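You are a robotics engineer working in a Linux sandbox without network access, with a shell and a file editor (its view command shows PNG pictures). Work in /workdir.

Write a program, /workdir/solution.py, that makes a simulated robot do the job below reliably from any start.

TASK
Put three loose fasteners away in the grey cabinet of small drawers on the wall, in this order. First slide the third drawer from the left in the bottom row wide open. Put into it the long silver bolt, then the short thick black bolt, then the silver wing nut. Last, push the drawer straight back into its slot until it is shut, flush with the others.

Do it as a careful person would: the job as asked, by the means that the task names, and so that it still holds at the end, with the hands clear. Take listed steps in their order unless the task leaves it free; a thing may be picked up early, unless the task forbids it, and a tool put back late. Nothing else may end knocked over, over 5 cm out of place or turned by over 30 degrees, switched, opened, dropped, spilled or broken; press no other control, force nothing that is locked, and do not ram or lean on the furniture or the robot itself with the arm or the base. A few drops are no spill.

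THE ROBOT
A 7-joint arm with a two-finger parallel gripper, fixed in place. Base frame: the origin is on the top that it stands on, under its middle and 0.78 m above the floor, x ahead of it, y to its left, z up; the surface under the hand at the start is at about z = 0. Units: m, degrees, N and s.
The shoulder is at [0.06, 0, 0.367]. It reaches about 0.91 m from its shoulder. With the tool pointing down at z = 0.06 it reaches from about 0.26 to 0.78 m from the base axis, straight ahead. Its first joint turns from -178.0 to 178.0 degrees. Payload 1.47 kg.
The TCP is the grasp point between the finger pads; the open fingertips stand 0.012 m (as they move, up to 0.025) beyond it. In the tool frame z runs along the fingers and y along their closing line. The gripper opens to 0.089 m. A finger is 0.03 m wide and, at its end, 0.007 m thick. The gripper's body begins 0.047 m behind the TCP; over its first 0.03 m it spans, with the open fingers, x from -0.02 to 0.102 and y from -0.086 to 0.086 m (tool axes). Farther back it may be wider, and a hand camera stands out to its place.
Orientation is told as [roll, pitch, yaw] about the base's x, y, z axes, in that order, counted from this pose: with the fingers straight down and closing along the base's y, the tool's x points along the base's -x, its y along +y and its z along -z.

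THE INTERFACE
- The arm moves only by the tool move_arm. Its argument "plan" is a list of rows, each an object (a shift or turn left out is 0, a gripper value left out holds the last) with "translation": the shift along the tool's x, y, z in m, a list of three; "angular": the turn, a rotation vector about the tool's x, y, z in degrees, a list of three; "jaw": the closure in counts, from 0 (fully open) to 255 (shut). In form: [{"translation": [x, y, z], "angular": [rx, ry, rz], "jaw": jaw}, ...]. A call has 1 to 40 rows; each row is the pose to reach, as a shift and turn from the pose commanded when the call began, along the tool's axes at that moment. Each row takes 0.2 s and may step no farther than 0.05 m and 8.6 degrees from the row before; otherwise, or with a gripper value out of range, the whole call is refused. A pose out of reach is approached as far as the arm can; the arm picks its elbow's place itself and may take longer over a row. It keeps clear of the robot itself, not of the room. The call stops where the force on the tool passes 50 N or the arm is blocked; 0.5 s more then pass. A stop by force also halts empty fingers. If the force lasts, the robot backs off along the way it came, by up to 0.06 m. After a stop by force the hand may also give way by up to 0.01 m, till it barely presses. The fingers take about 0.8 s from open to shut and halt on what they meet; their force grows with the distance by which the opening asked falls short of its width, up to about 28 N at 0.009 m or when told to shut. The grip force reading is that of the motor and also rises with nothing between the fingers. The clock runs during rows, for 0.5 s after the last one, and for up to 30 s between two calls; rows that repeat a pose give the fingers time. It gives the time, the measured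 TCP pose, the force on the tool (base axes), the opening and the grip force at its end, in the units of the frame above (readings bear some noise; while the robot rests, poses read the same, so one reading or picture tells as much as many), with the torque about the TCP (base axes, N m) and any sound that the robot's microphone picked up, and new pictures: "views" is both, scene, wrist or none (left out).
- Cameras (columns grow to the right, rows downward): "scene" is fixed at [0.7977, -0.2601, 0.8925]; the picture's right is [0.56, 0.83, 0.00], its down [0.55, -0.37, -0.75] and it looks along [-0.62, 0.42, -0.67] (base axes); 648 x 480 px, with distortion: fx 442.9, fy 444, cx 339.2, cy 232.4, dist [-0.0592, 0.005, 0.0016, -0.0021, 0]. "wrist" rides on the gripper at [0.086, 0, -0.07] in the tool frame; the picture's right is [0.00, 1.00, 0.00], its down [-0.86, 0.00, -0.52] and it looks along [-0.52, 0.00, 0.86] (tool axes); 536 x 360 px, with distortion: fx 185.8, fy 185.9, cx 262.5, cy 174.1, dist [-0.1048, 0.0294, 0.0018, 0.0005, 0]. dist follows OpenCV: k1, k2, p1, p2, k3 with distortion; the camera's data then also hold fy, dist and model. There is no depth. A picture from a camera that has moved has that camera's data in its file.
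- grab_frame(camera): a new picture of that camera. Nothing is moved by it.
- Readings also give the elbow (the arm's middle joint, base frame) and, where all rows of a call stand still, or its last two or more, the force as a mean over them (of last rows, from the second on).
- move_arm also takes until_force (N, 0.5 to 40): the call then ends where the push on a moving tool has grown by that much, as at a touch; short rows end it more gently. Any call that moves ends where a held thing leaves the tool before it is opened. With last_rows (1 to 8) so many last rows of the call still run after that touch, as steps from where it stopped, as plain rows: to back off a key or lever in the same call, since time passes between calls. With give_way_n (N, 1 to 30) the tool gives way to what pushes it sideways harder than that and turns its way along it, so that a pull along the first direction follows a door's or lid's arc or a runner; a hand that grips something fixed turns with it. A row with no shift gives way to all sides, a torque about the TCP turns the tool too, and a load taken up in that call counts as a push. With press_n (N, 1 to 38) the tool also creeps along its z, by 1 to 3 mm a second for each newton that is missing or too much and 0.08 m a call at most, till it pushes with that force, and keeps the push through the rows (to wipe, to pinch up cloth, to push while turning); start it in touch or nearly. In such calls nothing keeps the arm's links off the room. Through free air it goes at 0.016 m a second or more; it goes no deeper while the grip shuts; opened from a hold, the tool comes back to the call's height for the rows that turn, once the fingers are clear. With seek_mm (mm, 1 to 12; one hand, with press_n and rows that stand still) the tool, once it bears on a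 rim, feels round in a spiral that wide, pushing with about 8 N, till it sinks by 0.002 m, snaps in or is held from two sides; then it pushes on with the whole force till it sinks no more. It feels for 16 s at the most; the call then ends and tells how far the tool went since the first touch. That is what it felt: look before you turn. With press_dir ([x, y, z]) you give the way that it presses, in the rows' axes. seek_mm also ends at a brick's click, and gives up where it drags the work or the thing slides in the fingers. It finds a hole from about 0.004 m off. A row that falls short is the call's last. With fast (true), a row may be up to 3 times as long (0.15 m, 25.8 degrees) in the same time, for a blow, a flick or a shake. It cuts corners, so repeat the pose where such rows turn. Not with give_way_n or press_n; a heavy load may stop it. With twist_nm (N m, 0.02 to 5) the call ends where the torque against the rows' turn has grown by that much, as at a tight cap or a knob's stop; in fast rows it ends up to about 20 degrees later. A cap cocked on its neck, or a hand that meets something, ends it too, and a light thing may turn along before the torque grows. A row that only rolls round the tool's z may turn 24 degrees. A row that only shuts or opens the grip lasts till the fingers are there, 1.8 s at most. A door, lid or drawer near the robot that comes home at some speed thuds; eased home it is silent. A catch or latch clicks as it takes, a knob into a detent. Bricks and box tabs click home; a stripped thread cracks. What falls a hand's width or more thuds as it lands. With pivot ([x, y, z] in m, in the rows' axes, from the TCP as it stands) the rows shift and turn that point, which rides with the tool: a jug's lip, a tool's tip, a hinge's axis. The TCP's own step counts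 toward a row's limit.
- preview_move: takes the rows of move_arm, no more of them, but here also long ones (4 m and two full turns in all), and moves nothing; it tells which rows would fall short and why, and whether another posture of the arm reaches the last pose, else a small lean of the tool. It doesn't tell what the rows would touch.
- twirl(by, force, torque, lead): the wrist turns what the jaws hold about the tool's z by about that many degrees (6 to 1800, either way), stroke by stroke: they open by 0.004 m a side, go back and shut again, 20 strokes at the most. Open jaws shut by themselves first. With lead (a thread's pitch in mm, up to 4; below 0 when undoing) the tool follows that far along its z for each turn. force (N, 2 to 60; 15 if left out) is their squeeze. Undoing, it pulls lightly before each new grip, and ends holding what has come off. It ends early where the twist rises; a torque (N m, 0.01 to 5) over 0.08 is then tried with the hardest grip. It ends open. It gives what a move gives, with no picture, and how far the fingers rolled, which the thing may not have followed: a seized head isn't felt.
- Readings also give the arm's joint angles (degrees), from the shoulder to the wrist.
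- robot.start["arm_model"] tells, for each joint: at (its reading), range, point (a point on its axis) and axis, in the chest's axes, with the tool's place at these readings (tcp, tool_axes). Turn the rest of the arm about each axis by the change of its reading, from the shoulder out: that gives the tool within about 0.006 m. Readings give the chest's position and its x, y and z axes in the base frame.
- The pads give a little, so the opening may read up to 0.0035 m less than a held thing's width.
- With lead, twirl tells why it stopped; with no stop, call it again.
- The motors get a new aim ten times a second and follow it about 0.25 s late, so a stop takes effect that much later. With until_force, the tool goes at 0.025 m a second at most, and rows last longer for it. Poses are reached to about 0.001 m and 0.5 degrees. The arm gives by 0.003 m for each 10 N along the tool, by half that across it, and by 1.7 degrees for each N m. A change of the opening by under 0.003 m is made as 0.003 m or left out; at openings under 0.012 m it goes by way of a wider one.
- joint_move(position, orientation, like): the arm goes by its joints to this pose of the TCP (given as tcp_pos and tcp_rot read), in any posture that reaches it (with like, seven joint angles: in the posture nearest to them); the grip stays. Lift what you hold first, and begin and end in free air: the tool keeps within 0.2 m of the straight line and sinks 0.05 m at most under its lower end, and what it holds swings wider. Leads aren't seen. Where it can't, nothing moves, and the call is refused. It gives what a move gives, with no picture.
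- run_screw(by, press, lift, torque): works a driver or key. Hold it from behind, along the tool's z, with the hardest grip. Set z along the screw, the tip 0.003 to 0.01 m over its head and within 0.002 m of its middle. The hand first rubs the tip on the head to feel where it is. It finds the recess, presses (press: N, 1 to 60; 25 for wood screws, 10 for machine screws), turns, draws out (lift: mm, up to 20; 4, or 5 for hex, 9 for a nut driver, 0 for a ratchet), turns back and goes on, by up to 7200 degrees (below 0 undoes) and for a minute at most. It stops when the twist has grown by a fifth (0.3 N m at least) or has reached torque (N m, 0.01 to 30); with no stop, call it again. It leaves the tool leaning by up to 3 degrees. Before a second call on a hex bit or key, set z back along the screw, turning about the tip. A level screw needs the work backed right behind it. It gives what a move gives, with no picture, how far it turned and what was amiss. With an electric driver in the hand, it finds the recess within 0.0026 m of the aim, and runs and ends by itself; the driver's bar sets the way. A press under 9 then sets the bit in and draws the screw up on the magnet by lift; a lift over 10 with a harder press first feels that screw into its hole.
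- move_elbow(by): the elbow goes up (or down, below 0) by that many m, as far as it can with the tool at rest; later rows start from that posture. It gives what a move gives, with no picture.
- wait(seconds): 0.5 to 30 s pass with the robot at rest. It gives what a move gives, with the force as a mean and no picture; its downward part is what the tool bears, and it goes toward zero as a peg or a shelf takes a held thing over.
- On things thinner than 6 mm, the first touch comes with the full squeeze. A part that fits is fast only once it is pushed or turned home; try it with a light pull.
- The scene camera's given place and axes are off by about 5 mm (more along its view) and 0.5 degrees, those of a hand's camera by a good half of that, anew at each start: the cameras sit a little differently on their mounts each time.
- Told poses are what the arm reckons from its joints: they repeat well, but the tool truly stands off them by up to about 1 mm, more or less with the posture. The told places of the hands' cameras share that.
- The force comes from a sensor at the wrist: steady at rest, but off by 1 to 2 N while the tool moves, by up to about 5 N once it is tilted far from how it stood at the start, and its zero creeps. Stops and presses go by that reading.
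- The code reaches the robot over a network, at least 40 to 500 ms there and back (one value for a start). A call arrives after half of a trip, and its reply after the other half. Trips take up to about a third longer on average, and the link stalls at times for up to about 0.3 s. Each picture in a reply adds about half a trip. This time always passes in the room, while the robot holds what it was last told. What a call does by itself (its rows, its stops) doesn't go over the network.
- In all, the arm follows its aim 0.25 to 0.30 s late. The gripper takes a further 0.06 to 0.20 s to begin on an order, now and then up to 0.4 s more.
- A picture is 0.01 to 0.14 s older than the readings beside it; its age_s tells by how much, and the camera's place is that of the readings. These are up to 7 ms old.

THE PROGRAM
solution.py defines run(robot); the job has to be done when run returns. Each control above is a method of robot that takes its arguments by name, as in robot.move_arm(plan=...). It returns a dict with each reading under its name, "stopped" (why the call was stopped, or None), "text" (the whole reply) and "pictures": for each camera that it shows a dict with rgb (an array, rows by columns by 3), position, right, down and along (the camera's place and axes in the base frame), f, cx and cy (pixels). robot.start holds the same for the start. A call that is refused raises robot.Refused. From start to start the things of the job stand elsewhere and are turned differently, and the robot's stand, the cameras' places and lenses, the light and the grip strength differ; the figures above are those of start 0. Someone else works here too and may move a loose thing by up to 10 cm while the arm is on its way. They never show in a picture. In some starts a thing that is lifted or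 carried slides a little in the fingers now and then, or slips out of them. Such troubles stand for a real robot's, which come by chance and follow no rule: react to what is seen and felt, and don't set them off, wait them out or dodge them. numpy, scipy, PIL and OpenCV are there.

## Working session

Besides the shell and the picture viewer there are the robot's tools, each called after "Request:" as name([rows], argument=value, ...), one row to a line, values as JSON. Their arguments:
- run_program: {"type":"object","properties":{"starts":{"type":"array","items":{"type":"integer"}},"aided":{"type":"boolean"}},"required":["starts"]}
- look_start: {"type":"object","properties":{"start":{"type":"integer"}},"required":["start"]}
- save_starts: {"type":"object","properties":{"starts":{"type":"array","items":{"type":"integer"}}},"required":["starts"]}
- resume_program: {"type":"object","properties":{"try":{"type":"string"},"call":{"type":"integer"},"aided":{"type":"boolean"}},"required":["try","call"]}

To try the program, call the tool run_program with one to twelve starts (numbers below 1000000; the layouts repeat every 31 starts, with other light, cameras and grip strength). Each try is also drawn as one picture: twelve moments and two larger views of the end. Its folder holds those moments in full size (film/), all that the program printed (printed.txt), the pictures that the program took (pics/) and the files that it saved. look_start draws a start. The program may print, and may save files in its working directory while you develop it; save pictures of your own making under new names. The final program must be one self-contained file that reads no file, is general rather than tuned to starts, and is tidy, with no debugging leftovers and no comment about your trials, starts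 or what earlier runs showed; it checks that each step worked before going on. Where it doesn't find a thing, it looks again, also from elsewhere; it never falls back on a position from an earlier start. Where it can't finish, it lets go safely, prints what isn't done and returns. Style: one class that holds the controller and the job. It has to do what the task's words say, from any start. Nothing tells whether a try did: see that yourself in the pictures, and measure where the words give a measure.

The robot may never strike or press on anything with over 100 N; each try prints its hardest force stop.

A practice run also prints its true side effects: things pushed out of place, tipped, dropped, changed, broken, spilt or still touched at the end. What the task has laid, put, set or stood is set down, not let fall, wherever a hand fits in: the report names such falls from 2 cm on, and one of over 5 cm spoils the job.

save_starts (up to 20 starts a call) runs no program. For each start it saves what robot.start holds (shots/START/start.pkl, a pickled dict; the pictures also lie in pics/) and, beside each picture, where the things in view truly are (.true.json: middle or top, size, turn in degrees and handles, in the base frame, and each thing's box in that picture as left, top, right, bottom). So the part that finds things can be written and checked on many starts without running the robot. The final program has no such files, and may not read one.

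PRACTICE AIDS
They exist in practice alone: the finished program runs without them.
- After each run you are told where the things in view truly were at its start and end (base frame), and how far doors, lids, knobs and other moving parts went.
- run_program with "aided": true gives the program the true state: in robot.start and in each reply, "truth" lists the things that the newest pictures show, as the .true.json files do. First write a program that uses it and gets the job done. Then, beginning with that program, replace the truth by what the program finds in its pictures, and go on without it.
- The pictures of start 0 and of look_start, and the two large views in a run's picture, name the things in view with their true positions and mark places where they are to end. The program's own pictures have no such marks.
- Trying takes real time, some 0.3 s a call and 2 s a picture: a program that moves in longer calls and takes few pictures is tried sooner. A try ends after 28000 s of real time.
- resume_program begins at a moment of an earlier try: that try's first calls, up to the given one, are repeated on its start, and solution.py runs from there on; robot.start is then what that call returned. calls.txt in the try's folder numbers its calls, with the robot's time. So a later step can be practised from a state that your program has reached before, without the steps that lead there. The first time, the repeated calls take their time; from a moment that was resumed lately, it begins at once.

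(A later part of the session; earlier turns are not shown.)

Request:
run_program(starts=[90,80])

```text
start 90: the program ran to its end; ended at 223 s after 103 calls; force stops 0; side effects: none; picture: runs/024_start90/film.png
truly, at the start (base frame, m): bottom third small parts cabinet drawer middle [0.721, 0.059, 0.249], slid to 0.0 (shut 0.0, open 0.125); bolt middle [0.236, -0.278, 0.009], turned -114.0 degrees; bottom third small parts cabinet drawer inside top [0.722, 0.06, 0.232], turned -45.0 degrees; black bolt middle [0.506, -0.503, 0.008], turned -170.0 degrees; wing nut middle [0.388, -0.247, 0.01], turned 83.0 degrees
truly, at the end (base frame, m): bottom third small parts cabinet drawer middle [0.721, 0.059, 0.249], slid to 0.0 (shut 0.0, open 0.125); black bolt middle [0.701, 0.038, 0.24], turned -136.0 degrees; wing nut middle [0.703, 0.067, 0.237], turned 61.0 degrees; second third small parts cabinet drawer middle [0.721, 0.059, 0.395], slid to 0.0 (shut 0.0, open 0.125); third third small parts cabinet drawer middle [0.721, 0.059, 0.322], slid to 0.0 (shut 0.0, open 0.125); bath lid middle [0.744, -0.118, 0.196], turned -45.0 degrees; second second small parts cabinet drawer middle [0.652, 0.127, 0.395], slid to 0.0 (shut 0.0, open 0.125); third second small parts cabinet drawer middle [0.652, 0.127, 0.322], slid to 0.0 (shut 0.0, open 0.125); second right small parts cabinet drawer middle [0.789, -0.01, 0.395], slid to 0.0 (shut 0.0, open 0.125); third right small parts cabinet drawer middle [0.789, -0.01, 0.322], slid to 0.0 (shut 0.0, open 0.125); top third small parts cabinet drawer middle [0.721, 0.059, 0.468], slid to 0.0 (shut 0.0, open 0.125); top second small parts cabinet drawer middle [0.652, 0.127, 0.468], slid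 to 0.0 (shut 0.0, open 0.125); bottom second small parts cabinet drawer middle [0.652, 0.127, 0.249], slid to 0.0 (shut 0.0, open 0.125); top right small parts cabinet drawer middle [0.789, -0.01, 0.468], slid to 0.0 (shut 0.0, open 0.125); bottom right small parts cabinet drawer middle [0.789, -0.01, 0.249], slid to 0.0 (shut 0.0, open 0.125); second left small parts cabinet drawer middle [0.584, 0.196, 0.395], slid to 0.0 (shut 0.0, open 0.125)
truly, parts that move: bottom third small parts cabinet drawer slides from 0 (shut) to 125 (open) mm: 0 at the start, 0 to 124.8 on the way, 0 at the end; top left small parts cabinet drawer slides from 0 (shut) to 125 (open) mm: 0 at the start, 0 to 0 on the way, 0 at the end; second left small parts cabinet drawer slides from 0 (shut) to 125 (open) mm: 0 at the start, 0 to 0 on the way, 0 at the end; top second small parts cabinet drawer slides from 0 (shut) to 125 (open) mm: 0 at the start, 0 to 0 on the way, 0 at the end; third left small parts cabinet drawer slides from 0 (shut) to 125 (open) mm: 0 at the start, 0 to 0 on the way, 0 at the end; second second small parts cabinet drawer slides from 0 (shut) to 125 (open) mm: 0 at the start, 0 to 0 on the way, 0 at the end; drill lever turns from 0 (shut) to 72 (open) degrees: -0 at the start, -0 to -0 on the way, -0 at the end; bottom left small parts cabinet drawer slides from 0 (shut) to 125 (open) mm: 0 at the start, 0 to 0 on the way, 0 at the end

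start 80: the program ran to its end; ended at 245 s after 105 calls; force stops 0; side effects: none; picture: runs/024_start80/film.png
truly, at the start (base frame, m): bottom third small parts cabinet drawer middle [0.615, 0.165, 0.249], slid to 0.0 (shut 0.0, open 0.125); bolt middle [0.021, -0.197, 0.009], turned 148.0 degrees; bottom third small parts cabinet drawer inside top [0.616, 0.166, 0.232], turned -45.0 degrees; black bolt middle [0.266, -0.418, 0.008], turned 8.0 degrees; wing nut middle [0.328, -0.418, 0.01], turned 118.0 degrees
truly, at the end (base frame, m): bottom third small parts cabinet drawer middle [0.615, 0.165, 0.249], slid to 0.0 (shut 0.0, open 0.125); bolt middle [0.627, 0.178, 0.24], turned 48.0 degrees; bottom third small parts cabinet drawer inside top [0.616, 0.166, 0.232], turned -45.0 degrees; black bolt middle [0.591, 0.141, 0.24], turned 45.0 degrees; second third small parts cabinet drawer middle [0.615, 0.165, 0.395], slid to 0.0 (shut 0.0, open 0.125); third third small parts cabinet drawer middle [0.615, 0.165, 0.322], slid to 0.0 (shut 0.0, open 0.125); bath lid middle [0.638, -0.012, 0.196], turned -45.0 degrees; second right small parts cabinet drawer middle [0.683, 0.096, 0.395], slid to 0.0 (shut 0.0, open 0.125); second second small parts cabinet drawer middle [0.546, 0.233, 0.395], slid to 0.0 (shut 0.0, open 0.125); third right small parts cabinet drawer middle [0.683, 0.096, 0.322], slid to 0.0 (shut 0.0, open 0.125); third second small parts cabinet drawer middle [0.546, 0.233, 0.322], slid to 0.0 (shut 0.0, open 0.125); top third small parts cabinet drawer middle [0.615, 0.165, 0.468], slid to 0.0 (shut 0.0, open 0.125); top right small parts cabinet drawer middle [0.683, 0.096, 0.468], slid to 0.0 (shut 0.0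, open 0.125); top second small parts cabinet drawer middle [0.546, 0.233, 0.468], slid to 0.0 (shut 0.0, open 0.125); bottom right small parts cabinet drawer middle [0.683, 0.096, 0.249], slid to 0.0 (shut 0.0, open 0.125); bottom second small parts cabinet drawer middle [0.546, 0.233, 0.249], slid to 0.0 (shut 0.0, open 0.125)
truly, parts that move: bottom third small parts cabinet drawer slides from 0 (shut) to 125 (open) mm: 0 at the start, 0 to 124.8 on the way, 0 at the end; top third small parts cabinet drawer slides from 0 (shut) to 125 (open) mm: 0 at the start, 0 to 0 on the way, 0 at the end; top second small parts cabinet drawer slides from 0 (shut) to 125 (open) mm: 0 at the start, 0 to 0 on the way, 0 at the end; top right small parts cabinet drawer slides from 0 (shut) to 125 (open) mm: 0 at the start, 0 to 0 on the way, 0 at the end; second third small parts cabinet drawer slides from 0 (shut) to 125 (open) mm: 0 at the start, 0 to 0 on the way, 0 at the end; second second small parts cabinet drawer slides from 0 (shut) to 125 (open) mm: 0 at the start, 0 to 0 on the way, 0 at the end; top left small parts cabinet drawer slides from 0 (shut) to 125 (open) mm: 0 at the start, 0 to 0 on the way, 0 at the end; second right small parts cabinet drawer slides from 0 (shut) to 125 (open) mm: 0 at the start, 0 to 0 on the way, 0 at the end
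```

Request:
run_program(starts=[126,129,131,132,133,134,135,136,141,143,147,152])

```text
start 126: the program ran to its end; ended at 218 s after 97 calls; force stops 0; side effects: none; picture: runs/025_start126/film.png
truly, at the start (base frame, m): bottom third small parts cabinet drawer middle [0.418, 0.551, 0.249], slid to 0.0 (shut 0.0, open 0.125); bolt middle [0.455, 0.001, 0.009], turned 23.0 degrees; bottom third small parts cabinet drawer inside top [0.418, 0.552, 0.232], turned 0.0 degrees; black bolt middle [0.331, 0.01, 0.008], turned 81.0 degrees; wing nut middle [0.579, 0.055, 0.01], turned -11.0 degrees
truly, at the end (base frame, m): bottom third small parts cabinet drawer middle [0.418, 0.551, 0.249], slid to 0.0 (shut 0.0, open 0.125); black bolt middle [0.418, 0.515, 0.24], turned 90.0 degrees; wing nut middle [0.441, 0.529, 0.237], turned -138.0 degrees; second third small parts cabinet drawer middle [0.418, 0.551, 0.395], slid to 0.0 (shut 0.0, open 0.125); third third small parts cabinet drawer middle [0.418, 0.551, 0.322], slid to 0.0 (shut 0.0, open 0.125); bath lid middle [0.56, 0.442, 0.196], turned 0.0 degrees; second right small parts cabinet drawer middle [0.515, 0.551, 0.395], slid to 0.0 (shut 0.0, open 0.125); third right small parts cabinet drawer middle [0.515, 0.551, 0.322], slid to 0.0 (shut 0.0, open 0.125); second second small parts cabinet drawer middle [0.321, 0.551, 0.395], slid to 0.0 (shut 0.0, open 0.125); third second small parts cabinet drawer middle [0.321, 0.551, 0.322], slid to 0.0 (shut 0.0, open 0.125); top third small parts cabinet drawer middle [0.418, 0.551, 0.468], slid to 0.0 (shut 0.0, open 0.125); top right small parts cabinet drawer middle [0.515, 0.551, 0.468], slid to 0.0 (shut 0.0, open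 0.125); top second small parts cabinet drawer middle [0.321, 0.551, 0.468], slid to 0.0 (shut 0.0, open 0.125); bottom right small parts cabinet drawer middle [0.515, 0.551, 0.249], slid to 0.0 (shut 0.0, open 0.125); bottom second small parts cabinet drawer middle [0.321, 0.551, 0.249], slid to 0.0 (shut 0.0, open 0.125); second left small parts cabinet drawer middle [0.224, 0.551, 0.395], slid to 0.0 (shut 0.0, open 0.125)
truly, parts that move: bottom third small parts cabinet drawer slides from 0 (shut) to 125 (open) mm: 0 at the start, 0 to 124.8 on the way, 0 at the end; top second small parts cabinet drawer slides from 0 (shut) to 125 (open) mm: 0 at the start, 0 to 0 on the way, 0 at the end; top third small parts cabinet drawer slides from 0 (shut) to 125 (open) mm: 0 at the start, 0 to 0 on the way, 0 at the end; top left small parts cabinet drawer slides from 0 (shut) to 125 (open) mm: 0 at the start, 0 to 0 on the way, 0 at the end; second second small parts cabinet drawer slides from 0 (shut) to 125 (open) mm: 0 at the start, 0 to 0 on the way, 0 at the end; second third small parts cabinet drawer slides from 0 (shut) to 125 (open) mm: 0 at the start, 0 to 0 on the way, 0 at the end; second left small parts cabinet drawer slides from 0 (shut) to 125 (open) mm: 0 at the start, 0 to 0 on the way, 0 at the end; top right small parts cabinet drawer slides from 0 (shut) to 125 (open) mm: 0 at the start, 0 to 0 on the way, 0 at the end

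start 129: the program ran to its end; ended at 217 s after 100 calls; force stops 0; side effects: none; picture: runs/025_start129/film.png
truly, at the start (base frame, m): bottom third small parts cabinet drawer middle [0.519, 0.601, 0.249], slid to 0.0 (shut 0.0, open 0.125); bolt middle [0.324, 0.104, 0.009], turned -116.0 degrees; bottom third small parts cabinet drawer inside top [0.519, 0.602, 0.232], turned 0.0 degrees; black bolt middle [0.634, 0.043, 0.008], turned 31.0 degrees; wing nut middle [0.694, -0.015, 0.01], turned 49.0 degrees; drill lever middle [0.195, 0.336, 0.263], turned to -0.0 degrees (shut 0.0, open 72.0)
truly, at the end (base frame, m): bottom third small parts cabinet drawer middle [0.519, 0.601, 0.249], slid to 0.0 (shut 0.0, open 0.125); black bolt middle [0.519, 0.566, 0.24], turned 93.0 degrees; wing nut middle [0.541, 0.592, 0.237], turned 77.0 degrees; second third small parts cabinet drawer middle [0.519, 0.601, 0.395], slid to 0.0 (shut 0.0, open 0.125); third third small parts cabinet drawer middle [0.519, 0.601, 0.322], slid to 0.0 (shut 0.0, open 0.125); bath lid middle [0.66, 0.492, 0.196], turned 0.0 degrees; second second small parts cabinet drawer middle [0.421, 0.601, 0.395], slid to 0.0 (shut 0.0, open 0.125); third second small parts cabinet drawer middle [0.421, 0.601, 0.322], slid to 0.0 (shut 0.0, open 0.125); second right small parts cabinet drawer middle [0.616, 0.601, 0.395], slid to 0.0 (shut 0.0, open 0.125); third right small parts cabinet drawer middle [0.616, 0.601, 0.322], slid to 0.0 (shut 0.0, open 0.125); top third small parts cabinet drawer middle [0.519, 0.601, 0.468], slid to 0.0 (shut 0.0, open 0.125); top second small parts cabinet drawer middle [0.421, 0.601, 0.468], slid to 0.0 (shut 0.0, open 0.125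); bottom second small parts cabinet drawer middle [0.421, 0.601, 0.249], slid to 0.0 (shut 0.0, open 0.125); top right small parts cabinet drawer middle [0.616, 0.601, 0.468], slid to 0.0 (shut 0.0, open 0.125); bottom right small parts cabinet drawer middle [0.616, 0.601, 0.249], slid to 0.0 (shut 0.0, open 0.125); second left small parts cabinet drawer middle [0.324, 0.601, 0.395], slid to 0.0 (shut 0.0, open 0.125)
truly, parts that move: bottom third small parts cabinet drawer slides from 0 (shut) to 125 (open) mm: 0 at the start, 0 to 124.8 on the way, 0 at the end; drill lever turns from 0 (shut) to 72 (open) degrees: -0 at the start, -0 to -0 on the way, -0 at the end; top left small parts cabinet drawer slides from 0 (shut) to 125 (open) mm: 0 at the start, 0 to 0 on the way, 0 at the end; top second small parts cabinet drawer slides from 0 (shut) to 125 (open) mm: 0 at the start, 0 to 0 on the way, 0 at the end; second left small parts cabinet drawer slides from 0 (shut) to 125 (open) mm: 0 at the start, 0 to 0 on the way, 0 at the end; second second small parts cabinet drawer slides from 0 (shut) to 125 (open) mm: 0 at the start, 0 to 0 on the way, 0 at the end; top third small parts cabinet drawer slides from 0 (shut) to 125 (open) mm: 0 at the start, 0 to 0 on the way, 0 at the end; second third small parts cabinet drawer slides from 0 (shut) to 125 (open) mm: 0 at the start, 0 to 0 on the way, 0 at the end

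start 131: the program ran to its end; ended at 238 s after 110 calls; force stops 0; side effects: none; picture: runs/025_start131/film.png
truly, at the start (base frame, m): bottom third small parts cabinet drawer middle [0.685, 0.094, 0.249], slid to 0.0 (shut 0.0, open 0.125); bolt middle [0.23, -0.221, 0.009], turned -130.0 degrees; black bolt middle [0.23, -0.335, 0.008], turned -137.0 degrees; wing nut middle [0.465, -0.493, 0.01], turned 91.0 degrees
truly, at the end (base frame, m): bottom third small parts cabinet drawer middle [0.685, 0.094, 0.249], slid to 0.0 (shut 0.0, open 0.125); black bolt middle [0.661, 0.069, 0.24], turned -134.0 degrees; wing nut middle [0.689, 0.069, 0.237], turned 26.0 degrees; second third small parts cabinet drawer middle [0.685, 0.094, 0.395], slid to 0.0 (shut 0.0, open 0.125); third third small parts cabinet drawer middle [0.685, 0.094, 0.322], slid to 0.0 (shut 0.0, open 0.125); bath lid middle [0.709, -0.083, 0.196], turned -45.0 degrees; second right small parts cabinet drawer middle [0.754, 0.025, 0.395], slid to 0.0 (shut 0.0, open 0.125); third right small parts cabinet drawer middle [0.754, 0.025, 0.322], slid to 0.0 (shut 0.0, open 0.125); second second small parts cabinet drawer middle [0.617, 0.162, 0.395], slid to 0.0 (shut 0.0, open 0.125); third second small parts cabinet drawer middle [0.617, 0.162, 0.322], slid to 0.0 (shut 0.0, open 0.125); top third small parts cabinet drawer middle [0.685, 0.094, 0.468], slid to 0.0 (shut 0.0, open 0.125); top right small parts cabinet drawer middle [0.754, 0.025, 0.468], slid to 0.0 (shut 0.0, open 0.125); top second small parts cabinet drawer middle [0.617, 0.162, 0.468], slid to 0.0 (shut 0.0, open 0.125); bottom right small parts cabinet drawer middle [0.754, 0.025, 0.249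], slid to 0.0 (shut 0.0, open 0.125); bottom second small parts cabinet drawer middle [0.617, 0.162, 0.249], slid to 0.0 (shut 0.0, open 0.125); second left small parts cabinet drawer middle [0.548, 0.231, 0.395], slid to 0.0 (shut 0.0, open 0.125)
truly, parts that move: bottom third small parts cabinet drawer slides from 0 (shut) to 125 (open) mm: 0 at the start, 0 to 124.2 on the way, 0 at the end; top second small parts cabinet drawer slides from 0 (shut) to 125 (open) mm: 0 at the start, 0 to 0 on the way, 0 at the end; top third small parts cabinet drawer slides from 0 (shut) to 125 (open) mm: 0 at the start, 0 to 0 on the way, 0 at the end; top left small parts cabinet drawer slides from 0 (shut) to 125 (open) mm: 0 at the start, 0 to 0 on the way, 0 at the end; second second small parts cabinet drawer slides from 0 (shut) to 125 (open) mm: 0 at the start, 0 to 0 on the way, 0 at the end; second third small parts cabinet drawer slides from 0 (shut) to 125 (open) mm: 0 at the start, 0 to 0 on the way, 0 at the end; top right small parts cabinet drawer slides from 0 (shut) to 125 (open) mm: 0 at the start, 0 to 0 on the way, 0 at the end; second left small parts cabinet drawer slides from 0 (shut) to 125 (open) mm: 0 at the start, 0 to 0 on the way, 0 at the end

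start 132: the program ran to its end; ended at 249 s after 110 calls; force stops 0; side effects: none; picture: runs/025_start132/film.png
truly, at the start (base frame, m): bottom third small parts cabinet drawer middle [0.468, 0.601, 0.249], slid to 0.0 (shut 0.0, open 0.125); bolt middle [0.318, 0.132, 0.009], turned 158.0 degrees; black bolt middle [0.485, 0.01, 0.008], turned 58.0 degrees; wing nut middle [0.696, -0.062, 0.01], turned 168.0 degrees; top second small parts cabinet drawer middle [0.371, 0.601, 0.468], slid to 0.0 (shut 0.0, open 0.125); top third small parts cabinet drawer middle [0.468, 0.601, 0.468], slid to 0.0 (shut 0.0, open 0.125); top left small parts cabinet drawer middle [0.274, 0.601, 0.468], slid to 0.0 (shut 0.0, open 0.125); second second small parts cabinet drawer middle [0.371, 0.601, 0.395], slid to 0.0 (shut 0.0, open 0.125); drill lever middle [0.145, 0.336, 0.263], turned to -0.0 degrees (shut 0.0, open 72.0); second third small parts cabinet drawer middle [0.468, 0.601, 0.395], slid to 0.0 (shut 0.0, open 0.125); second left small parts cabinet drawer middle [0.274, 0.601, 0.395], slid to 0.0 (shut 0.0, open 0.125); top right small parts cabinet drawer middle [0.566, 0.601, 0.468], slid to 0.0 (shut 0.0, open 0.125); third second small parts cabinet drawer middle [0.371, 0.601, 0.322], slid to 0.0 (shut 0.0, open 0.125); second right small parts cabinet drawer middle [0.566, 0.601, 0.395], slid to 0.0 (shut 0.0, open 0.125); third third small parts cabinet drawer middle [0.468, 0.601, 0.322], slid to 0.0 (shut 0.0, open 0.125); third left small parts cabinet drawer middle [0.274, 0.601, 0.322], slid to 0.0 (shut 0.0, open 0.125)
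truly, at the end (base frame, m): bottom third small parts cabinet drawer middle [0.468, 0.601, 0.249], slid to 0.0 (shut 0.0, open 0.125); bolt middle [0.471, 0.622, 0.24], turned 91.0 degrees; bottom third small parts cabinet drawer inside top [0.468, 0.602, 0.232], turned 0.0 degrees; black bolt middle [0.47, 0.562, 0.24], turned 89.0 degrees; wing nut middle [0.446, 0.578, 0.237], turned 139.0 degrees; second third small parts cabinet drawer middle [0.468, 0.601, 0.395], slid to 0.0 (shut 0.0, open 0.125); third third small parts cabinet drawer middle [0.468, 0.601, 0.322], slid to 0.0 (shut 0.0, open 0.125); bath lid middle [0.61, 0.492, 0.196], turned 0.0 degrees; second second small parts cabinet drawer middle [0.371, 0.601, 0.395], slid to 0.0 (shut 0.0, open 0.125); second right small parts cabinet drawer middle [0.566, 0.601, 0.395], slid to 0.0 (shut 0.0, open 0.125); third second small parts cabinet drawer middle [0.371, 0.601, 0.322], slid to 0.0 (shut 0.0, open 0.125); third right small parts cabinet drawer middle [0.566, 0.601, 0.322], slid to 0.0 (shut 0.0, open 0.125); top third small parts cabinet drawer middle [0.468, 0.601, 0.468], slid to 0.0 (shut 0.0, open 0.125); top second small parts cabinet drawer middle [0.371, 0.601, 0.468], slid to 0.0 (shut 0.0, open 0.125); top right small parts cabinet drawer middle [0.566, 0.601, 0.468], slid to 0.0 (shut 0.0, open 0.125); bottom second small parts cabinet drawer middle [0.371, 0.601, 0.249], slid to 0.0 (shut 0.0, open 0.125)
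truly, parts that move: bottom third small parts cabinet drawer slides from 0 (shut) to 125 (open) mm: 0 at the start, 0 to 124.8 on the way, 0 at the end; top second small parts cabinet drawer slides from 0 (shut) to 125 (open) mm: 0 at the start, 0 to 0 on the way, 0 at the end; top third small parts cabinet drawer slides from 0 (shut) to 125 (open) mm: 0 at the start, 0 to 0 on the way, 0 at the end; top left small parts cabinet drawer slides from 0 (shut) to 125 (open) mm: 0 at the start, 0 to 0 on the way, 0 at the end; second second small parts cabinet drawer slides from 0 (shut) to 125 (open) mm: 0 at the start, 0 to 0 on the way, 0 at the end; drill lever turns from 0 (shut) to 72 (open) degrees: -0 at the start, -0 to -0 on the way, -0 at the end; second third small parts cabinet drawer slides from 0 (shut) to 125 (open) mm: 0 at the start, 0 to 0 on the way, 0 at the end; second left small parts cabinet drawer slides from 0 (shut) to 125 (open) mm: 0 at the start, 0 to 0 on the way, 0 at the end

start 133: the program ran to its end; ended at 222 s after 110 calls; force stops 0; side effects: none; picture: runs/025_start133/film.png
truly, at the start (base frame, m): bottom third small parts cabinet drawer middle [0.519, 0.551, 0.249], slid to 0.0 (shut 0.0, open 0.125); bolt middle [0.444, 0.048, 0.009], turned -133.0 degrees; black bolt middle [0.421, -0.058, 0.008], turned -52.0 degrees; wing nut middle [0.752, -0.099, 0.01], turned -58.0 degrees; top second small parts cabinet drawer middle [0.421, 0.551, 0.468], slid to 0.0 (shut 0.0, open 0.125); top left small parts cabinet drawer middle [0.324, 0.551, 0.468], slid to 0.0 (shut 0.0, open 0.125); drill lever middle [0.195, 0.286, 0.263], turned to -0.0 degrees (shut 0.0, open 72.0); second second small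 parts cabinet drawer middle [0.421, 0.551, 0.395], slid to 0.0 (shut 0.0, open 0.125); second left small parts cabinet drawer middle [0.324, 0.551, 0.395], slid to 0.0 (shut 0.0, open 0.125); top third small parts cabinet drawer middle [0.519, 0.551, 0.468], slid to 0.0 (shut 0.0, open 0.125); second third small parts cabinet drawer middle [0.519, 0.551, 0.395], slid to 0.0 (shut 0.0, open 0.125); third second small parts cabinet drawer middle [0.421, 0.551, 0.322], slid to 0.0 (shut 0.0, open 0.125); third left small parts cabinet drawer middle [0.324, 0.551, 0.322], slid to 0.0 (shut 0.0, open 0.125); top right small parts cabinet drawer middle [0.616, 0.551, 0.468], slid to 0.0 (shut 0.0, open 0.125); third third small parts cabinet drawer middle [0.519, 0.551, 0.322], slid to 0.0 (shut 0.0, open 0.125); second right small parts cabinet drawer middle [0.616, 0.551, 0.395], slid to 0.0 (shut 0.0, open 0.125)
truly, at the end (base frame, m): bottom third small parts cabinet drawer middle [0.519, 0.551, 0.249], slid to 0.0 (shut 0.0, open 0.125); bottom third small parts cabinet drawer inside top [0.519, 0.552, 0.232], turned 0.0 degrees; black bolt middle [0.518, 0.515, 0.24], turned -94.0 degrees; second third small parts cabinet drawer middle [0.519, 0.551, 0.395], slid to 0.0 (shut 0.0, open 0.125); third third small parts cabinet drawer middle [0.519, 0.551, 0.322], slid to 0.0 (shut 0.0, open 0.125); bath lid middle [0.66, 0.442, 0.196], turned 0.0 degrees; second second small parts cabinet drawer middle [0.421, 0.551, 0.395], slid to 0.0 (shut 0.0, open 0.125); second right small parts cabinet drawer middle [0.616, 0.551, 0.395], slid to 0.0 (shut 0.0, open 0.125); third second small parts cabinet drawer middle [0.421, 0.551, 0.322], slid to 0.0 (shut 0.0, open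 0.125); third right small parts cabinet drawer middle [0.616, 0.551, 0.322], slid to 0.0 (shut 0.0, open 0.125); top third small parts cabinet drawer middle [0.519, 0.551, 0.468], slid to 0.0 (shut 0.0, open 0.125); top second small parts cabinet drawer middle [0.421, 0.551, 0.468], slid to 0.0 (shut 0.0, open 0.125); top right small parts cabinet drawer middle [0.616, 0.551, 0.468], slid to 0.0 (shut 0.0, open 0.125); bottom second small parts cabinet drawer middle [0.421, 0.551, 0.249], slid to 0.0 (shut 0.0, open 0.125); bottom right small parts cabinet drawer middle [0.616, 0.551, 0.249], slid to 0.0 (shut 0.0, open 0.125); second left small parts cabinet drawer middle [0.324, 0.551, 0.395], slid to 0.0 (shut 0.0, open 0.125)
truly, parts that move: bottom third small parts cabinet drawer slides from 0 (shut) to 125 (open) mm: 0 at the start, 0 to 124.8 on the way, 0 at the end; top second small parts cabinet drawer slides from 0 (shut) to 125 (open) mm: 0 at the start, 0 to 0 on the way, 0 at the end; top left small parts cabinet drawer slides from 0 (shut) to 125 (open) mm: 0 at the start, 0 to 0 on the way, 0 at the end; drill lever turns from 0 (shut) to 72 (open) degrees: -0 at the start, -0 to -0 on the way, -0 at the end; second second small parts cabinet drawer slides from 0 (shut) to 125 (open) mm: 0 at the start, 0 to 0 on the way, 0 at the end; second left small parts cabinet drawer slides from 0 (shut) to 125 (open) mm: 0 at the start, 0 to 0 on the way, 0 at the end; top third small parts cabinet drawer slides from 0 (shut) to 125 (open) mm: 0 at the start, 0 to 0 on the way, 0 at the end; second third small parts cabinet drawer slides from 0 (shut) to 125 (open) mm: 0 at the start, 0 to 0 on the way, 0 at the end

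start 134: the program ran to its end; ended at 232 s after 100 calls; force stops 0; side effects: none; picture: runs/025_start134/film.png
truly, at the start (base frame, m): bottom third small parts cabinet drawer middle [0.756, 0.094, 0.249], slid to 0.0 (shut 0.0, open 0.125); bolt middle [0.327, -0.195, 0.009], turned -175.0 degrees; black bolt middle [0.262, -0.233, 0.008], turned -132.0 degrees; wing nut middle [0.303, -0.363, 0.01], turned -154.0 degrees; top left small parts cabinet drawer middle [0.619, 0.231, 0.468], slid to 0.0 (shut 0.0, open 0.125); top second small parts cabinet drawer middle [0.688, 0.162, 0.468], slid to 0.0 (shut 0.0, open 0.125); drill lever middle [0.34, 0.135, 0.263], turned to -0.0 degrees (shut 0.0, open 72.0); second left small parts cabinet drawer middle [0.619, 0.231, 0.395], slid to 0.0 (shut 0.0, open 0.125); second second small parts cabinet drawer middle [0.688, 0.162, 0.395], slid to 0.0 (shut 0.0, open 0.125); top third small parts cabinet drawer middle [0.756, 0.094, 0.468], slid to 0.0 (shut 0.0, open 0.125); third left small parts cabinet drawer middle [0.619, 0.231, 0.322], slid to 0.0 (shut 0.0, open 0.125); second third small parts cabinet drawer middle [0.756, 0.094, 0.395], slid to 0.0 (shut 0.0, open 0.125); third second small parts cabinet drawer middle [0.688, 0.162, 0.322], slid to 0.0 (shut 0.0, open 0.125); drill switch middle [0.31, 0.169, 0.192], turned to 0.0 degrees (shut 0.0, open 24.0); third third small parts cabinet drawer middle [0.756, 0.094, 0.322], slid to 0.0 (shut 0.0, open 0.125); top right small parts cabinet drawer middle [0.825, 0.025, 0.468], slid to 0.0 (shut 0.0, open 0.125)
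truly, at the end (base frame, m): bottom third small parts cabinet drawer middle [0.756, 0.094, 0.249], slid to 0.0 (shut 0.0, open 0.125); black bolt middle [0.733, 0.071, 0.24], turned -137.0 degrees; wing nut middle [0.762, 0.081, 0.241], turned 166.0 degrees; second third small parts cabinet drawer middle [0.756, 0.094, 0.395], slid to 0.0 (shut 0.0, open 0.125); third third small parts cabinet drawer middle [0.756, 0.094, 0.322], slid to 0.0 (shut 0.0, open 0.125); bath lid middle [0.779, -0.083, 0.196], turned -45.0 degrees; second right small parts cabinet drawer middle [0.825, 0.025, 0.395], slid to 0.0 (shut 0.0, open 0.125); second second small parts cabinet drawer middle [0.688, 0.162, 0.395], slid to 0.0 (shut 0.0, open 0.125); third right small parts cabinet drawer middle [0.825, 0.025, 0.322], slid to 0.0 (shut 0.0, open 0.125); third second small parts cabinet drawer middle [0.688, 0.162, 0.322], slid to 0.0 (shut 0.0, open 0.125); top third small parts cabinet drawer middle [0.756, 0.094, 0.468], slid to 0.0 (shut 0.0, open 0.125); top right small parts cabinet drawer middle [0.825, 0.025, 0.468], slid to 0.0 (shut 0.0, open 0.125); top second small parts cabinet drawer middle [0.688, 0.162, 0.468], slid to 0.0 (shut 0.0, open 0.125); bottom right small parts cabinet drawer middle [0.825, 0.025, 0.249], slid to 0.0 (shut 0.0, open 0.125); bottom second small parts cabinet drawer middle [0.688, 0.162, 0.249], slid to 0.0 (shut 0.0, open 0.125); second left small parts cabinet drawer middle [0.619, 0.231, 0.395], slid to 0.0 (shut 0.0, open 0.125)
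truly, parts that move: bottom third small parts cabinet drawer slides from 0 (shut) to 125 (open) mm: 0 at the start, 0 to 124.8 on the way, 0 at the end; top left small parts cabinet drawer slides from 0 (shut) to 125 (open) mm: 0 at the start, 0 to 0 on the way, 0 at the end; top second small parts cabinet drawer slides from 0 (shut) to 125 (open) mm: 0 at the start, 0 to 0 on the way, 0 at the end; drill lever turns from 0 (shut) to 72 (open) degrees: -0 at the start, -0 to -0 on the way, -0 at the end; second left small parts cabinet drawer slides from 0 (shut) to 125 (open) mm: 0 at the start, 0 to 0 on the way, 0 at the end; second second small parts cabinet drawer slides from 0 (shut) to 125 (open) mm: 0 at the start, 0 to 0 on the way, 0 at the end; top third small parts cabinet drawer slides from 0 (shut) to 125 (open) mm: 0 at the start, 0 to 0 on the way, 0 at the end; third left small parts cabinet drawer slides from 0 (shut) to 125 (open) mm: 0 at the start, 0 to 0 on the way, 0 at the end

start 135: the program ran to its end; ended at 201 s after 95 calls; force stops 0; side effects: none; picture: runs/025_start135/film.png
truly, at the start (base frame, m): bottom third small parts cabinet drawer middle [0.418, 0.551, 0.249], slid to 0.0 (shut 0.0, open 0.125); bolt middle [0.342, 0.0, 0.009], turned -39.0 degrees; black bolt middle [0.495, 0.106, 0.008], turned 136.0 degrees; wing nut middle [0.426, -0.058, 0.01], turned -155.0 degrees
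truly, at the end (base frame, m): bottom third small parts cabinet drawer middle [0.418, 0.551, 0.249], slid to 0.0 (shut 0.0, open 0.125); bolt middle [0.423, 0.538, 0.237], turned -74.0 degrees; bottom third small parts cabinet drawer inside top [0.418, 0.552, 0.232], turned 0.0 degrees; black bolt middle [0.414, 0.512, 0.24], turned 89.0 degrees; wing nut middle [0.407, 0.537, 0.241], turned -56.0 degrees; second third small parts cabinet drawer middle [0.418, 0.551, 0.395], slid to 0.0 (shut 0.0, open 0.125); third third small parts cabinet drawer middle [0.418, 0.551, 0.322], slid to 0.0 (shut 0.0, open 0.125); bath lid middle [0.56, 0.442, 0.196], turned 0.0 degrees; second right small parts cabinet drawer middle [0.515, 0.551, 0.395], slid to 0.0 (shut 0.0, open 0.125); second second small parts cabinet drawer middle [0.321, 0.551, 0.395], slid to 0.0 (shut 0.0, open 0.125); third right small parts cabinet drawer middle [0.515, 0.551, 0.322], slid to 0.0 (shut 0.0, open 0.125); third second small parts cabinet drawer middle [0.321, 0.551, 0.322], slid to 0.0 (shut 0.0, open 0.125); top third small parts cabinet drawer middle [0.418, 0.551, 0.468], slid to 0.0 (shut 0.0, open 0.125); top right small parts cabinet drawer middle [0.515, 0.551, 0.468], slid to 0.0 (shut 0.0, open 0.125); top second small parts cabinet drawer middle [0.321, 0.551, 0.468], slid to 0.0 (shut 0.0, open 0.125); bottom right small parts cabinet drawer middle [0.515, 0.551, 0.249], slid to 0.0 (shut 0.0, open 0.125)
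truly, parts that move: bottom third small parts cabinet drawer slides from 0 (shut) to 125 (open) mm: 0 at the start, 0 to 124.5 on the way, 0 at the end; top second small parts cabinet drawer slides from 0 (shut) to 125 (open) mm: 0 at the start, 0 to 0 on the way, 0 at the end; top left small parts cabinet drawer slides from 0 (shut) to 125 (open) mm: 0 at the start, 0 to 0 on the way, 0 at the end; top third small parts cabinet drawer slides from 0 (shut) to 125 (open) mm: 0 at the start, 0 to 0 on the way, 0 at the end; second second small parts cabinet drawer slides from 0 (shut) to 125 (open) mm: 0 at the start, 0 to 0 on the way, 0 at the end; second left small parts cabinet drawer slides from 0 (shut) to 125 (open) mm: 0 at the start, 0 to 0 on the way, 0 at the end; second third small parts cabinet drawer slides from 0 (shut) to 125 (open) mm: 0 at the start, 0 to 0 on the way, 0 at the end; top right small parts cabinet drawer slides from 0 (shut) to 125 (open) mm: 0 at the start, 0 to 0 on the way, 0 at the end

start 136: the program ran to its end; ended at 276 s after 132 calls; force stops 0; side effects: none; picture: runs/025_start136/film.png
truly, at the start (base frame, m): bottom third small parts cabinet drawer middle [0.518, 0.601, 0.249], slid to 0.0 (shut 0.0, open 0.125); bolt middle [0.63, -0.048, 0.009], turned 24.0 degrees; bottom third small parts cabinet drawer inside top [0.518, 0.602, 0.232], turned 0.0 degrees; black bolt middle [0.738, 0.011, 0.008], turned -17.0 degrees; wing nut middle [0.714, -0.073, 0.01], turned -22.0 degrees; top left small parts cabinet drawer middle [0.324, 0.601, 0.468], slid to 0.0 (shut 0.0, open 0.125); top second small parts cabinet drawer middle [0.421, 0.601, 0.468], slid to 0.0 (shut 0.0, open 0.125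); drill lever middle [0.195, 0.336, 0.263], turned to -0.0 degrees (shut 0.0, open 72.0); top third small parts cabinet drawer middle [0.518, 0.601, 0.468], slid to 0.0 (shut 0.0, open 0.125); second left small parts cabinet drawer middle [0.324, 0.601, 0.395], slid to 0.0 (shut 0.0, open 0.125); second second small parts cabinet drawer middle [0.421, 0.601, 0.395], slid to 0.0 (shut 0.0, open 0.125); second third small parts cabinet drawer middle [0.518, 0.601, 0.395], slid to 0.0 (shut 0.0, open 0.125); third left small parts cabinet drawer middle [0.324, 0.601, 0.322], slid to 0.0 (shut 0.0, open 0.125); third second small parts cabinet drawer middle [0.421, 0.601, 0.322], slid to 0.0 (shut 0.0, open 0.125); top right small parts cabinet drawer middle [0.615, 0.601, 0.468], slid to 0.0 (shut 0.0, open 0.125); third third small parts cabinet drawer middle [0.518, 0.601, 0.322], slid to 0.0 (shut 0.0, open 0.125)
truly, at the end (base frame, m): bottom third small parts cabinet drawer middle [0.518, 0.601, 0.249], slid to 0.0 (shut 0.0, open 0.125); bottom third small parts cabinet drawer inside top [0.518, 0.602, 0.232], turned 0.0 degrees; black bolt middle [0.518, 0.566, 0.24], turned -91.0 degrees; wing nut middle [0.541, 0.601, 0.238], turned 100.0 degrees; second third small parts cabinet drawer middle [0.518, 0.601, 0.395], slid to 0.0 (shut 0.0, open 0.125); third third small parts cabinet drawer middle [0.518, 0.601, 0.322], slid to 0.0 (shut 0.0, open 0.125); bath lid middle [0.66, 0.492, 0.196], turned 0.0 degrees; second second small parts cabinet drawer middle [0.421, 0.601, 0.395], slid to 0.0 (shut 0.0, open 0.125); third second small parts cabinet drawer middle [0.421, 0.601, 0.322], slid to 0.0 (shut 0.0, open 0.125); second right small parts cabinet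 drawer middle [0.615, 0.601, 0.395], slid to 0.0 (shut 0.0, open 0.125); third right small parts cabinet drawer middle [0.615, 0.601, 0.322], slid to 0.0 (shut 0.0, open 0.125); top third small parts cabinet drawer middle [0.518, 0.601, 0.468], slid to 0.0 (shut 0.0, open 0.125); top second small parts cabinet drawer middle [0.421, 0.601, 0.468], slid to 0.0 (shut 0.0, open 0.125); bottom second small parts cabinet drawer middle [0.421, 0.601, 0.249], slid to 0.0 (shut 0.0, open 0.125); top right small parts cabinet drawer middle [0.615, 0.601, 0.468], slid to 0.0 (shut 0.0, open 0.125); bottom right small parts cabinet drawer middle [0.615, 0.601, 0.249], slid to 0.0 (shut 0.0, open 0.125)
truly, parts that move: bottom third small parts cabinet drawer slides from 0 (shut) to 125 (open) mm: 0 at the start, 0 to 124.8 on the way, 0 at the end; top left small parts cabinet drawer slides from 0 (shut) to 125 (open) mm: 0 at the start, 0 to 0 on the way, 0 at the end; top second small parts cabinet drawer slides from 0 (shut) to 125 (open) mm: 0 at the start, 0 to 0 on the way, 0 at the end; drill lever turns from 0 (shut) to 72 (open) degrees: -0 at the start, -0 to -0 on the way, -0 at the end; top third small parts cabinet drawer slides from 0 (shut) to 125 (open) mm: 0 at the start, 0 to 0 on the way, 0 at the end; second left small parts cabinet drawer slides from 0 (shut) to 125 (open) mm: 0 at the start, 0 to 0 on the way, 0 at the end; second second small parts cabinet drawer slides from 0 (shut) to 125 (open) mm: 0 at the start, 0 to 0 on the way, 0 at the end; second third small parts cabinet drawer slides from 0 (shut) to 125 (open) mm: 0 at the start, 0 to 0 on the way, 0 at the end

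start 141: the program ran to its end; ended at 227 s after 97 calls; force stops 0; side effects: none; picture: runs/025_start141/film.png
truly, at the start (base frame, m): bottom third small parts cabinet drawer middle [0.418, 0.601, 0.249], slid to 0.0 (shut 0.0, open 0.125); bolt middle [0.35, -0.063, 0.009], turned -5.0 degrees; black bolt middle [0.656, -0.072, 0.008], turned -28.0 degrees; wing nut middle [0.638, 0.11, 0.01], turned 3.0 degrees
truly, at the end (base frame, m): bottom third small parts cabinet drawer middle [0.418, 0.601, 0.249], slid to 0.0 (shut 0.0, open 0.125); black bolt middle [0.419, 0.573, 0.24], turned -97.0 degrees; second third small parts cabinet drawer middle [0.418, 0.601, 0.395], slid to 0.0 (shut 0.0, open 0.125); third third small parts cabinet drawer middle [0.418, 0.601, 0.322], slid to 0.0 (shut 0.0, open 0.125); bath lid middle [0.56, 0.492, 0.196], turned 0.0 degrees; second second small parts cabinet drawer middle [0.321, 0.601, 0.395], slid to 0.0 (shut 0.0, open 0.125); second right small parts cabinet drawer middle [0.515, 0.601, 0.395], slid to 0.0 (shut 0.0, open 0.125); third second small parts cabinet drawer middle [0.321, 0.601, 0.322], slid to 0.0 (shut 0.0, open 0.125); third right small parts cabinet drawer middle [0.515, 0.601, 0.322], slid to 0.0 (shut 0.0, open 0.125); top third small parts cabinet drawer middle [0.418, 0.601, 0.468], slid to 0.0 (shut 0.0, open 0.125); top second small parts cabinet drawer middle [0.321, 0.601, 0.468], slid to 0.0 (shut 0.0, open 0.125); top right small parts cabinet drawer middle [0.515, 0.601, 0.468], slid to 0.0 (shut 0.0, open 0.125); bottom second small parts cabinet drawer middle [0.321, 0.601, 0.249], slid to 0.0 (shut 0.0, open 0.125); bottom right small parts cabinet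 drawer middle [0.515, 0.601, 0.249], slid to 0.0 (shut 0.0, open 0.125); second left small parts cabinet drawer middle [0.224, 0.601, 0.395], slid to 0.0 (shut 0.0, open 0.125); third left small parts cabinet drawer middle [0.224, 0.601, 0.322], slid to 0.0 (shut 0.0, open 0.125)
truly, parts that move: bottom third small parts cabinet drawer slides from 0 (shut) to 125 (open) mm: 0 at the start, 0 to 124.8 on the way, 0 at the end; top second small parts cabinet drawer slides from 0 (shut) to 125 (open) mm: 0 at the start, 0 to 0 on the way, 0 at the end; top left small parts cabinet drawer slides from 0 (shut) to 125 (open) mm: 0 at the start, 0 to 0 on the way, 0 at the end; top third small parts cabinet drawer slides from 0 (shut) to 125 (open) mm: 0 at the start, 0 to 0 on the way, 0 at the end; second second small parts cabinet drawer slides from 0 (shut) to 125 (open) mm: 0 at the start, 0 to 0 on the way, 0 at the end; second left small parts cabinet drawer slides from 0 (shut) to 125 (open) mm: 0 at the start, 0 to 0 on the way, 0 at the end; second third small parts cabinet drawer slides from 0 (shut) to 125 (open) mm: 0 at the start, 0 to 0 on the way, 0 at the end; top right small parts cabinet drawer slides from 0 (shut) to 125 (open) mm: 0 at the start, 0 to 0 on the way, 0 at the end

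start 143: the program ran to its end; ended at 239 s after 113 calls; force stops 0; side effects: none; picture: runs/025_start143/film.png
truly, at the start (base frame, m): bottom third small parts cabinet drawer middle [0.685, 0.094, 0.249], slid to 0.0 (shut 0.0, open 0.125); bolt middle [0.347, -0.504, 0.009], turned 58.0 degrees; bottom third small parts cabinet drawer inside top [0.687, 0.095, 0.232], turned -45.0 degrees; black bolt middle [0.278, -0.294, 0.008], turned -19.0 degrees; wing nut middle [0.361, -0.415, 0.01], turned 125.0 degrees
truly, at the end (base frame, m): bottom third small parts cabinet drawer middle [0.685, 0.094, 0.249], slid to 0.0 (shut 0.0, open 0.125); bottom third small parts cabinet drawer inside top [0.687, 0.095, 0.232], turned -45.0 degrees; black bolt middle [0.662, 0.07, 0.24], turned 45.0 degrees; wing nut middle [0.676, 0.083, 0.253], turned 45.0 degrees; second third small parts cabinet drawer middle [0.685, 0.094, 0.395], slid to 0.0 (shut 0.0, open 0.125); third third small parts cabinet drawer middle [0.685, 0.094, 0.322], slid to 0.0 (shut 0.0, open 0.125); bath lid middle [0.709, -0.083, 0.196], turned -45.0 degrees; second second small parts cabinet drawer middle [0.617, 0.162, 0.395], slid to 0.0 (shut 0.0, open 0.125); second right small parts cabinet drawer middle [0.754, 0.025, 0.395], slid to 0.0 (shut 0.0, open 0.125); third second small parts cabinet drawer middle [0.617, 0.162, 0.322], slid to 0.0 (shut 0.0, open 0.125); third right small parts cabinet drawer middle [0.754, 0.025, 0.322], slid to 0.0 (shut 0.0, open 0.125); top third small parts cabinet drawer middle [0.685, 0.094, 0.468], slid to 0.0 (shut 0.0, open 0.125); top second small parts cabinet drawer middle [0.617, 0.162, 0.468], slid to 0.0 (shut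 0.0, open 0.125); top right small parts cabinet drawer middle [0.754, 0.025, 0.468], slid to 0.0 (shut 0.0, open 0.125); bottom second small parts cabinet drawer middle [0.617, 0.162, 0.249], slid to 0.0 (shut 0.0, open 0.125); bottom right small parts cabinet drawer middle [0.754, 0.025, 0.249], slid to 0.0 (shut 0.0, open 0.125)
truly, parts that move: bottom third small parts cabinet drawer slides from 0 (shut) to 125 (open) mm: 0 at the start, 0 to 124.8 on the way, 0 at the end; top second small parts cabinet drawer slides from 0 (shut) to 125 (open) mm: 0 at the start, 0 to 0 on the way, 0 at the end; top left small parts cabinet drawer slides from 0 (shut) to 125 (open) mm: 0 at the start, 0 to 0 on the way, 0 at the end; top third small parts cabinet drawer slides from 0 (shut) to 125 (open) mm: 0 at the start, 0 to 0 on the way, 0 at the end; second second small parts cabinet drawer slides from 0 (shut) to 125 (open) mm: 0 at the start, 0 to 0 on the way, 0 at the end; second left small parts cabinet drawer slides from 0 (shut) to 125 (open) mm: 0 at the start, 0 to 0 on the way, 0 at the end; second third small parts cabinet drawer slides from 0 (shut) to 125 (open) mm: 0 at the start, 0 to 0 on the way, 0 at the end; top right small parts cabinet drawer slides from 0 (shut) to 125 (open) mm: 0 at the start, 0 to 0 on the way, 0 at the end

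start 147: the program ran to its end; ended at 210 s after 100 calls; force stops 0; side effects: none; picture: runs/025_start147/film.png
truly, at the start (base frame, m): bottom third small parts cabinet drawer middle [0.468, 0.601, 0.249], slid to 0.0 (shut 0.0, open 0.125); bolt middle [0.503, -0.003, 0.009], turned 84.0 degrees; bottom third small parts cabinet drawer inside top [0.468, 0.602, 0.232], turned 0.0 degrees; black bolt middle [0.363, 0.011, 0.008], turned -144.0 degrees; wing nut middle [0.579, -0.082, 0.01], turned 133.0 degrees; top left small parts cabinet drawer middle [0.274, 0.601, 0.468], slid to 0.0 (shut 0.0, open 0.125); top second small parts cabinet drawer middle [0.371, 0.601, 0.468], slid to 0.0 (shut 0.0, open 0.125); second left small parts cabinet drawer middle [0.274, 0.601, 0.395], slid to 0.0 (shut 0.0, open 0.125); drill lever middle [0.145, 0.336, 0.263], turned to -0.0 degrees (shut 0.0, open 72.0); second second small parts cabinet drawer middle [0.371, 0.601, 0.395], slid to 0.0 (shut 0.0, open 0.125); top third small parts cabinet drawer middle [0.468, 0.601, 0.468], slid to 0.0 (shut 0.0, open 0.125); third left small parts cabinet drawer middle [0.274, 0.601, 0.322], slid to 0.0 (shut 0.0, open 0.125); third second small parts cabinet drawer middle [0.371, 0.601, 0.322], slid to 0.0 (shut 0.0, open 0.125); second third small parts cabinet drawer middle [0.468, 0.601, 0.395], slid to 0.0 (shut 0.0, open 0.125); bottom left small parts cabinet drawer middle [0.274, 0.601, 0.249], slid to 0.0 (shut 0.0, open 0.125); third third small parts cabinet drawer middle [0.468, 0.601, 0.322], slid to 0.0 (shut 0.0, open 0.125)
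truly, at the end (base frame, m): bottom third small parts cabinet drawer middle [0.468, 0.601, 0.249], slid to 0.0 (shut 0.0, open 0.125); bolt middle [0.469, 0.629, 0.24], turned 87.0 degrees; bottom third small parts cabinet drawer inside top [0.468, 0.602, 0.232], turned 0.0 degrees; black bolt middle [0.47, 0.571, 0.24], turned -91.0 degrees; wing nut middle [0.447, 0.595, 0.237], turned 63.0 degrees; second third small parts cabinet drawer middle [0.468, 0.601, 0.395], slid to 0.0 (shut 0.0, open 0.125); third third small parts cabinet drawer middle [0.468, 0.601, 0.322], slid to 0.0 (shut 0.0, open 0.125); bath lid middle [0.61, 0.492, 0.196], turned 0.0 degrees; second right small parts cabinet drawer middle [0.565, 0.601, 0.395], slid to 0.0 (shut 0.0, open 0.125); third right small parts cabinet drawer middle [0.565, 0.601, 0.322], slid to 0.0 (shut 0.0, open 0.125); second second small parts cabinet drawer middle [0.371, 0.601, 0.395], slid to 0.0 (shut 0.0, open 0.125); third second small parts cabinet drawer middle [0.371, 0.601, 0.322], slid to 0.0 (shut 0.0, open 0.125); top third small parts cabinet drawer middle [0.468, 0.601, 0.468], slid to 0.0 (shut 0.0, open 0.125); top right small parts cabinet drawer middle [0.565, 0.601, 0.468], slid to 0.0 (shut 0.0, open 0.125); top second small parts cabinet drawer middle [0.371, 0.601, 0.468], slid to 0.0 (shut 0.0, open 0.125); bottom right small parts cabinet drawer middle [0.565, 0.601, 0.249], slid to 0.0 (shut 0.0, open 0.125)
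truly, parts that move: bottom third small parts cabinet drawer slides from 0 (shut) to 125 (open) mm: 0 at the start, 0 to 124.8 on the way, 0 at the end; top left small parts cabinet drawer slides from 0 (shut) to 125 (open) mm: 0 at the start, 0 to 0 on the way, 0 at the end; top second small parts cabinet drawer slides from 0 (shut) to 125 (open) mm: 0 at the start, 0 to 0 on the way, 0 at the end; second left small parts cabinet drawer slides from 0 (shut) to 125 (open) mm: 0 at the start, 0 to 0 on the way, 0 at the end; drill lever turns from 0 (shut) to 72 (open) degrees: -0 at the start, -0 to -0 on the way, -0 at the end; second second small parts cabinet drawer slides from 0 (shut) to 125 (open) mm: 0 at the start, 0 to 0 on the way, 0 at the end; top third small parts cabinet drawer slides from 0 (shut) to 125 (open) mm: 0 at the start, 0 to 0 on the way, 0 at the end; third left small parts cabinet drawer slides from 0 (shut) to 125 (open) mm: 0 at the start, 0 to 0 on the way, 0 at the end

start 152: the program ran to its end; ended at 233 s after 105 calls; force stops 0; side effects: none; picture: runs/025_start152/film.png
truly, at the start (base frame, m): bottom third small parts cabinet drawer middle [0.721, 0.059, 0.249], slid to 0.0 (shut 0.0, open 0.125); bolt middle [0.236, -0.278, 0.009], turned -114.0 degrees; black bolt middle [0.506, -0.503, 0.008], turned -170.0 degrees; wing nut middle [0.388, -0.247, 0.01], turned 83.0 degrees; top second small parts cabinet drawer middle [0.652, 0.127, 0.468], slid to 0.0 (shut 0.0, open 0.125); top third small parts cabinet drawer middle [0.721, 0.059, 0.468], slid to 0.0 (shut 0.0, open 0.125); top left small parts cabinet drawer middle [0.584, 0.196, 0.468], slid to 0.0 (shut 0.0, open 0.125); drill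 lever middle [0.305, 0.099, 0.263], turned to -0.0 degrees (shut 0.0, open 72.0)
truly, at the end (base frame, m): bottom third small parts cabinet drawer middle [0.721, 0.059, 0.249], slid to 0.0 (shut 0.0, open 0.125); black bolt middle [0.695, 0.032, 0.24], turned -136.0 degrees; wing nut middle [0.733, 0.042, 0.237], turned 26.0 degrees; second third small parts cabinet drawer middle [0.721, 0.059, 0.395], slid to 0.0 (shut 0.0, open 0.125); third third small parts cabinet drawer middle [0.721, 0.059, 0.322], slid to 0.0 (shut 0.0, open 0.125); bath lid middle [0.744, -0.118, 0.196], turned -45.0 degrees; second second small parts cabinet drawer middle [0.652, 0.127, 0.395], slid to 0.0 (shut 0.0, open 0.125); second right small parts cabinet drawer middle [0.789, -0.01, 0.395], slid to 0.0 (shut 0.0, open 0.125); third second small parts cabinet drawer middle [0.652, 0.127, 0.322], slid to 0.0 (shut 0.0, open 0.125); third right small parts cabinet drawer middle [0.789, -0.01, 0.322], slid to 0.0 (shut 0.0, open 0.125); top third small parts cabinet drawer middle [0.721, 0.059, 0.468], slid to 0.0 (shut 0.0, open 0.125); top second small parts cabinet drawer middle [0.652, 0.127, 0.468], slid to 0.0 (shut 0.0, open 0.125); top right small parts cabinet drawer middle [0.789, -0.01, 0.468], slid to 0.0 (shut 0.0, open 0.125); bottom second small parts cabinet drawer middle [0.652, 0.127, 0.249], slid to 0.0 (shut 0.0, open 0.125); bottom right small parts cabinet drawer middle [0.789, -0.01, 0.249], slid to 0.0 (shut 0.0, open 0.125); second left small parts cabinet drawer middle [0.584, 0.196, 0.395], slid to 0.0 (shut 0.0, open 0.125)
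truly, parts that move: bottom third small parts cabinet drawer slides from 0 (shut) to 125 (open) mm: 0 at the start, 0 to 124.8 on the way, 0 at the end; top second small parts cabinet drawer slides from 0 (shut) to 125 (open) mm: 0 at the start, 0 to 0 on the way, 0 at the end; top third small parts cabinet drawer slides from 0 (shut) to 125 (open) mm: 0 at the start, 0 to 0 on the way, 0 at the end; top left small parts cabinet drawer slides from 0 (shut) to 125 (open) mm: 0 at the start, 0 to 0 on the way, 0 at the end; drill lever turns from 0 (shut) to 72 (open) degrees: -0 at the start, -0 to -0 on the way, -0 at the end; second left small parts cabinet drawer slides from 0 (shut) to 125 (open) mm: 0 at the start, 0 to 0 on the way, 0 at the end; third left small parts cabinet drawer slides from 0 (shut) to 125 (open) mm: 0 at the start, 0 to 0 on the way, 0 at the end; second second small parts cabinet drawer slides from 0 (shut) to 125 (open) mm: 0 at the start, 0 to 0 on the way, 0 at the end
```

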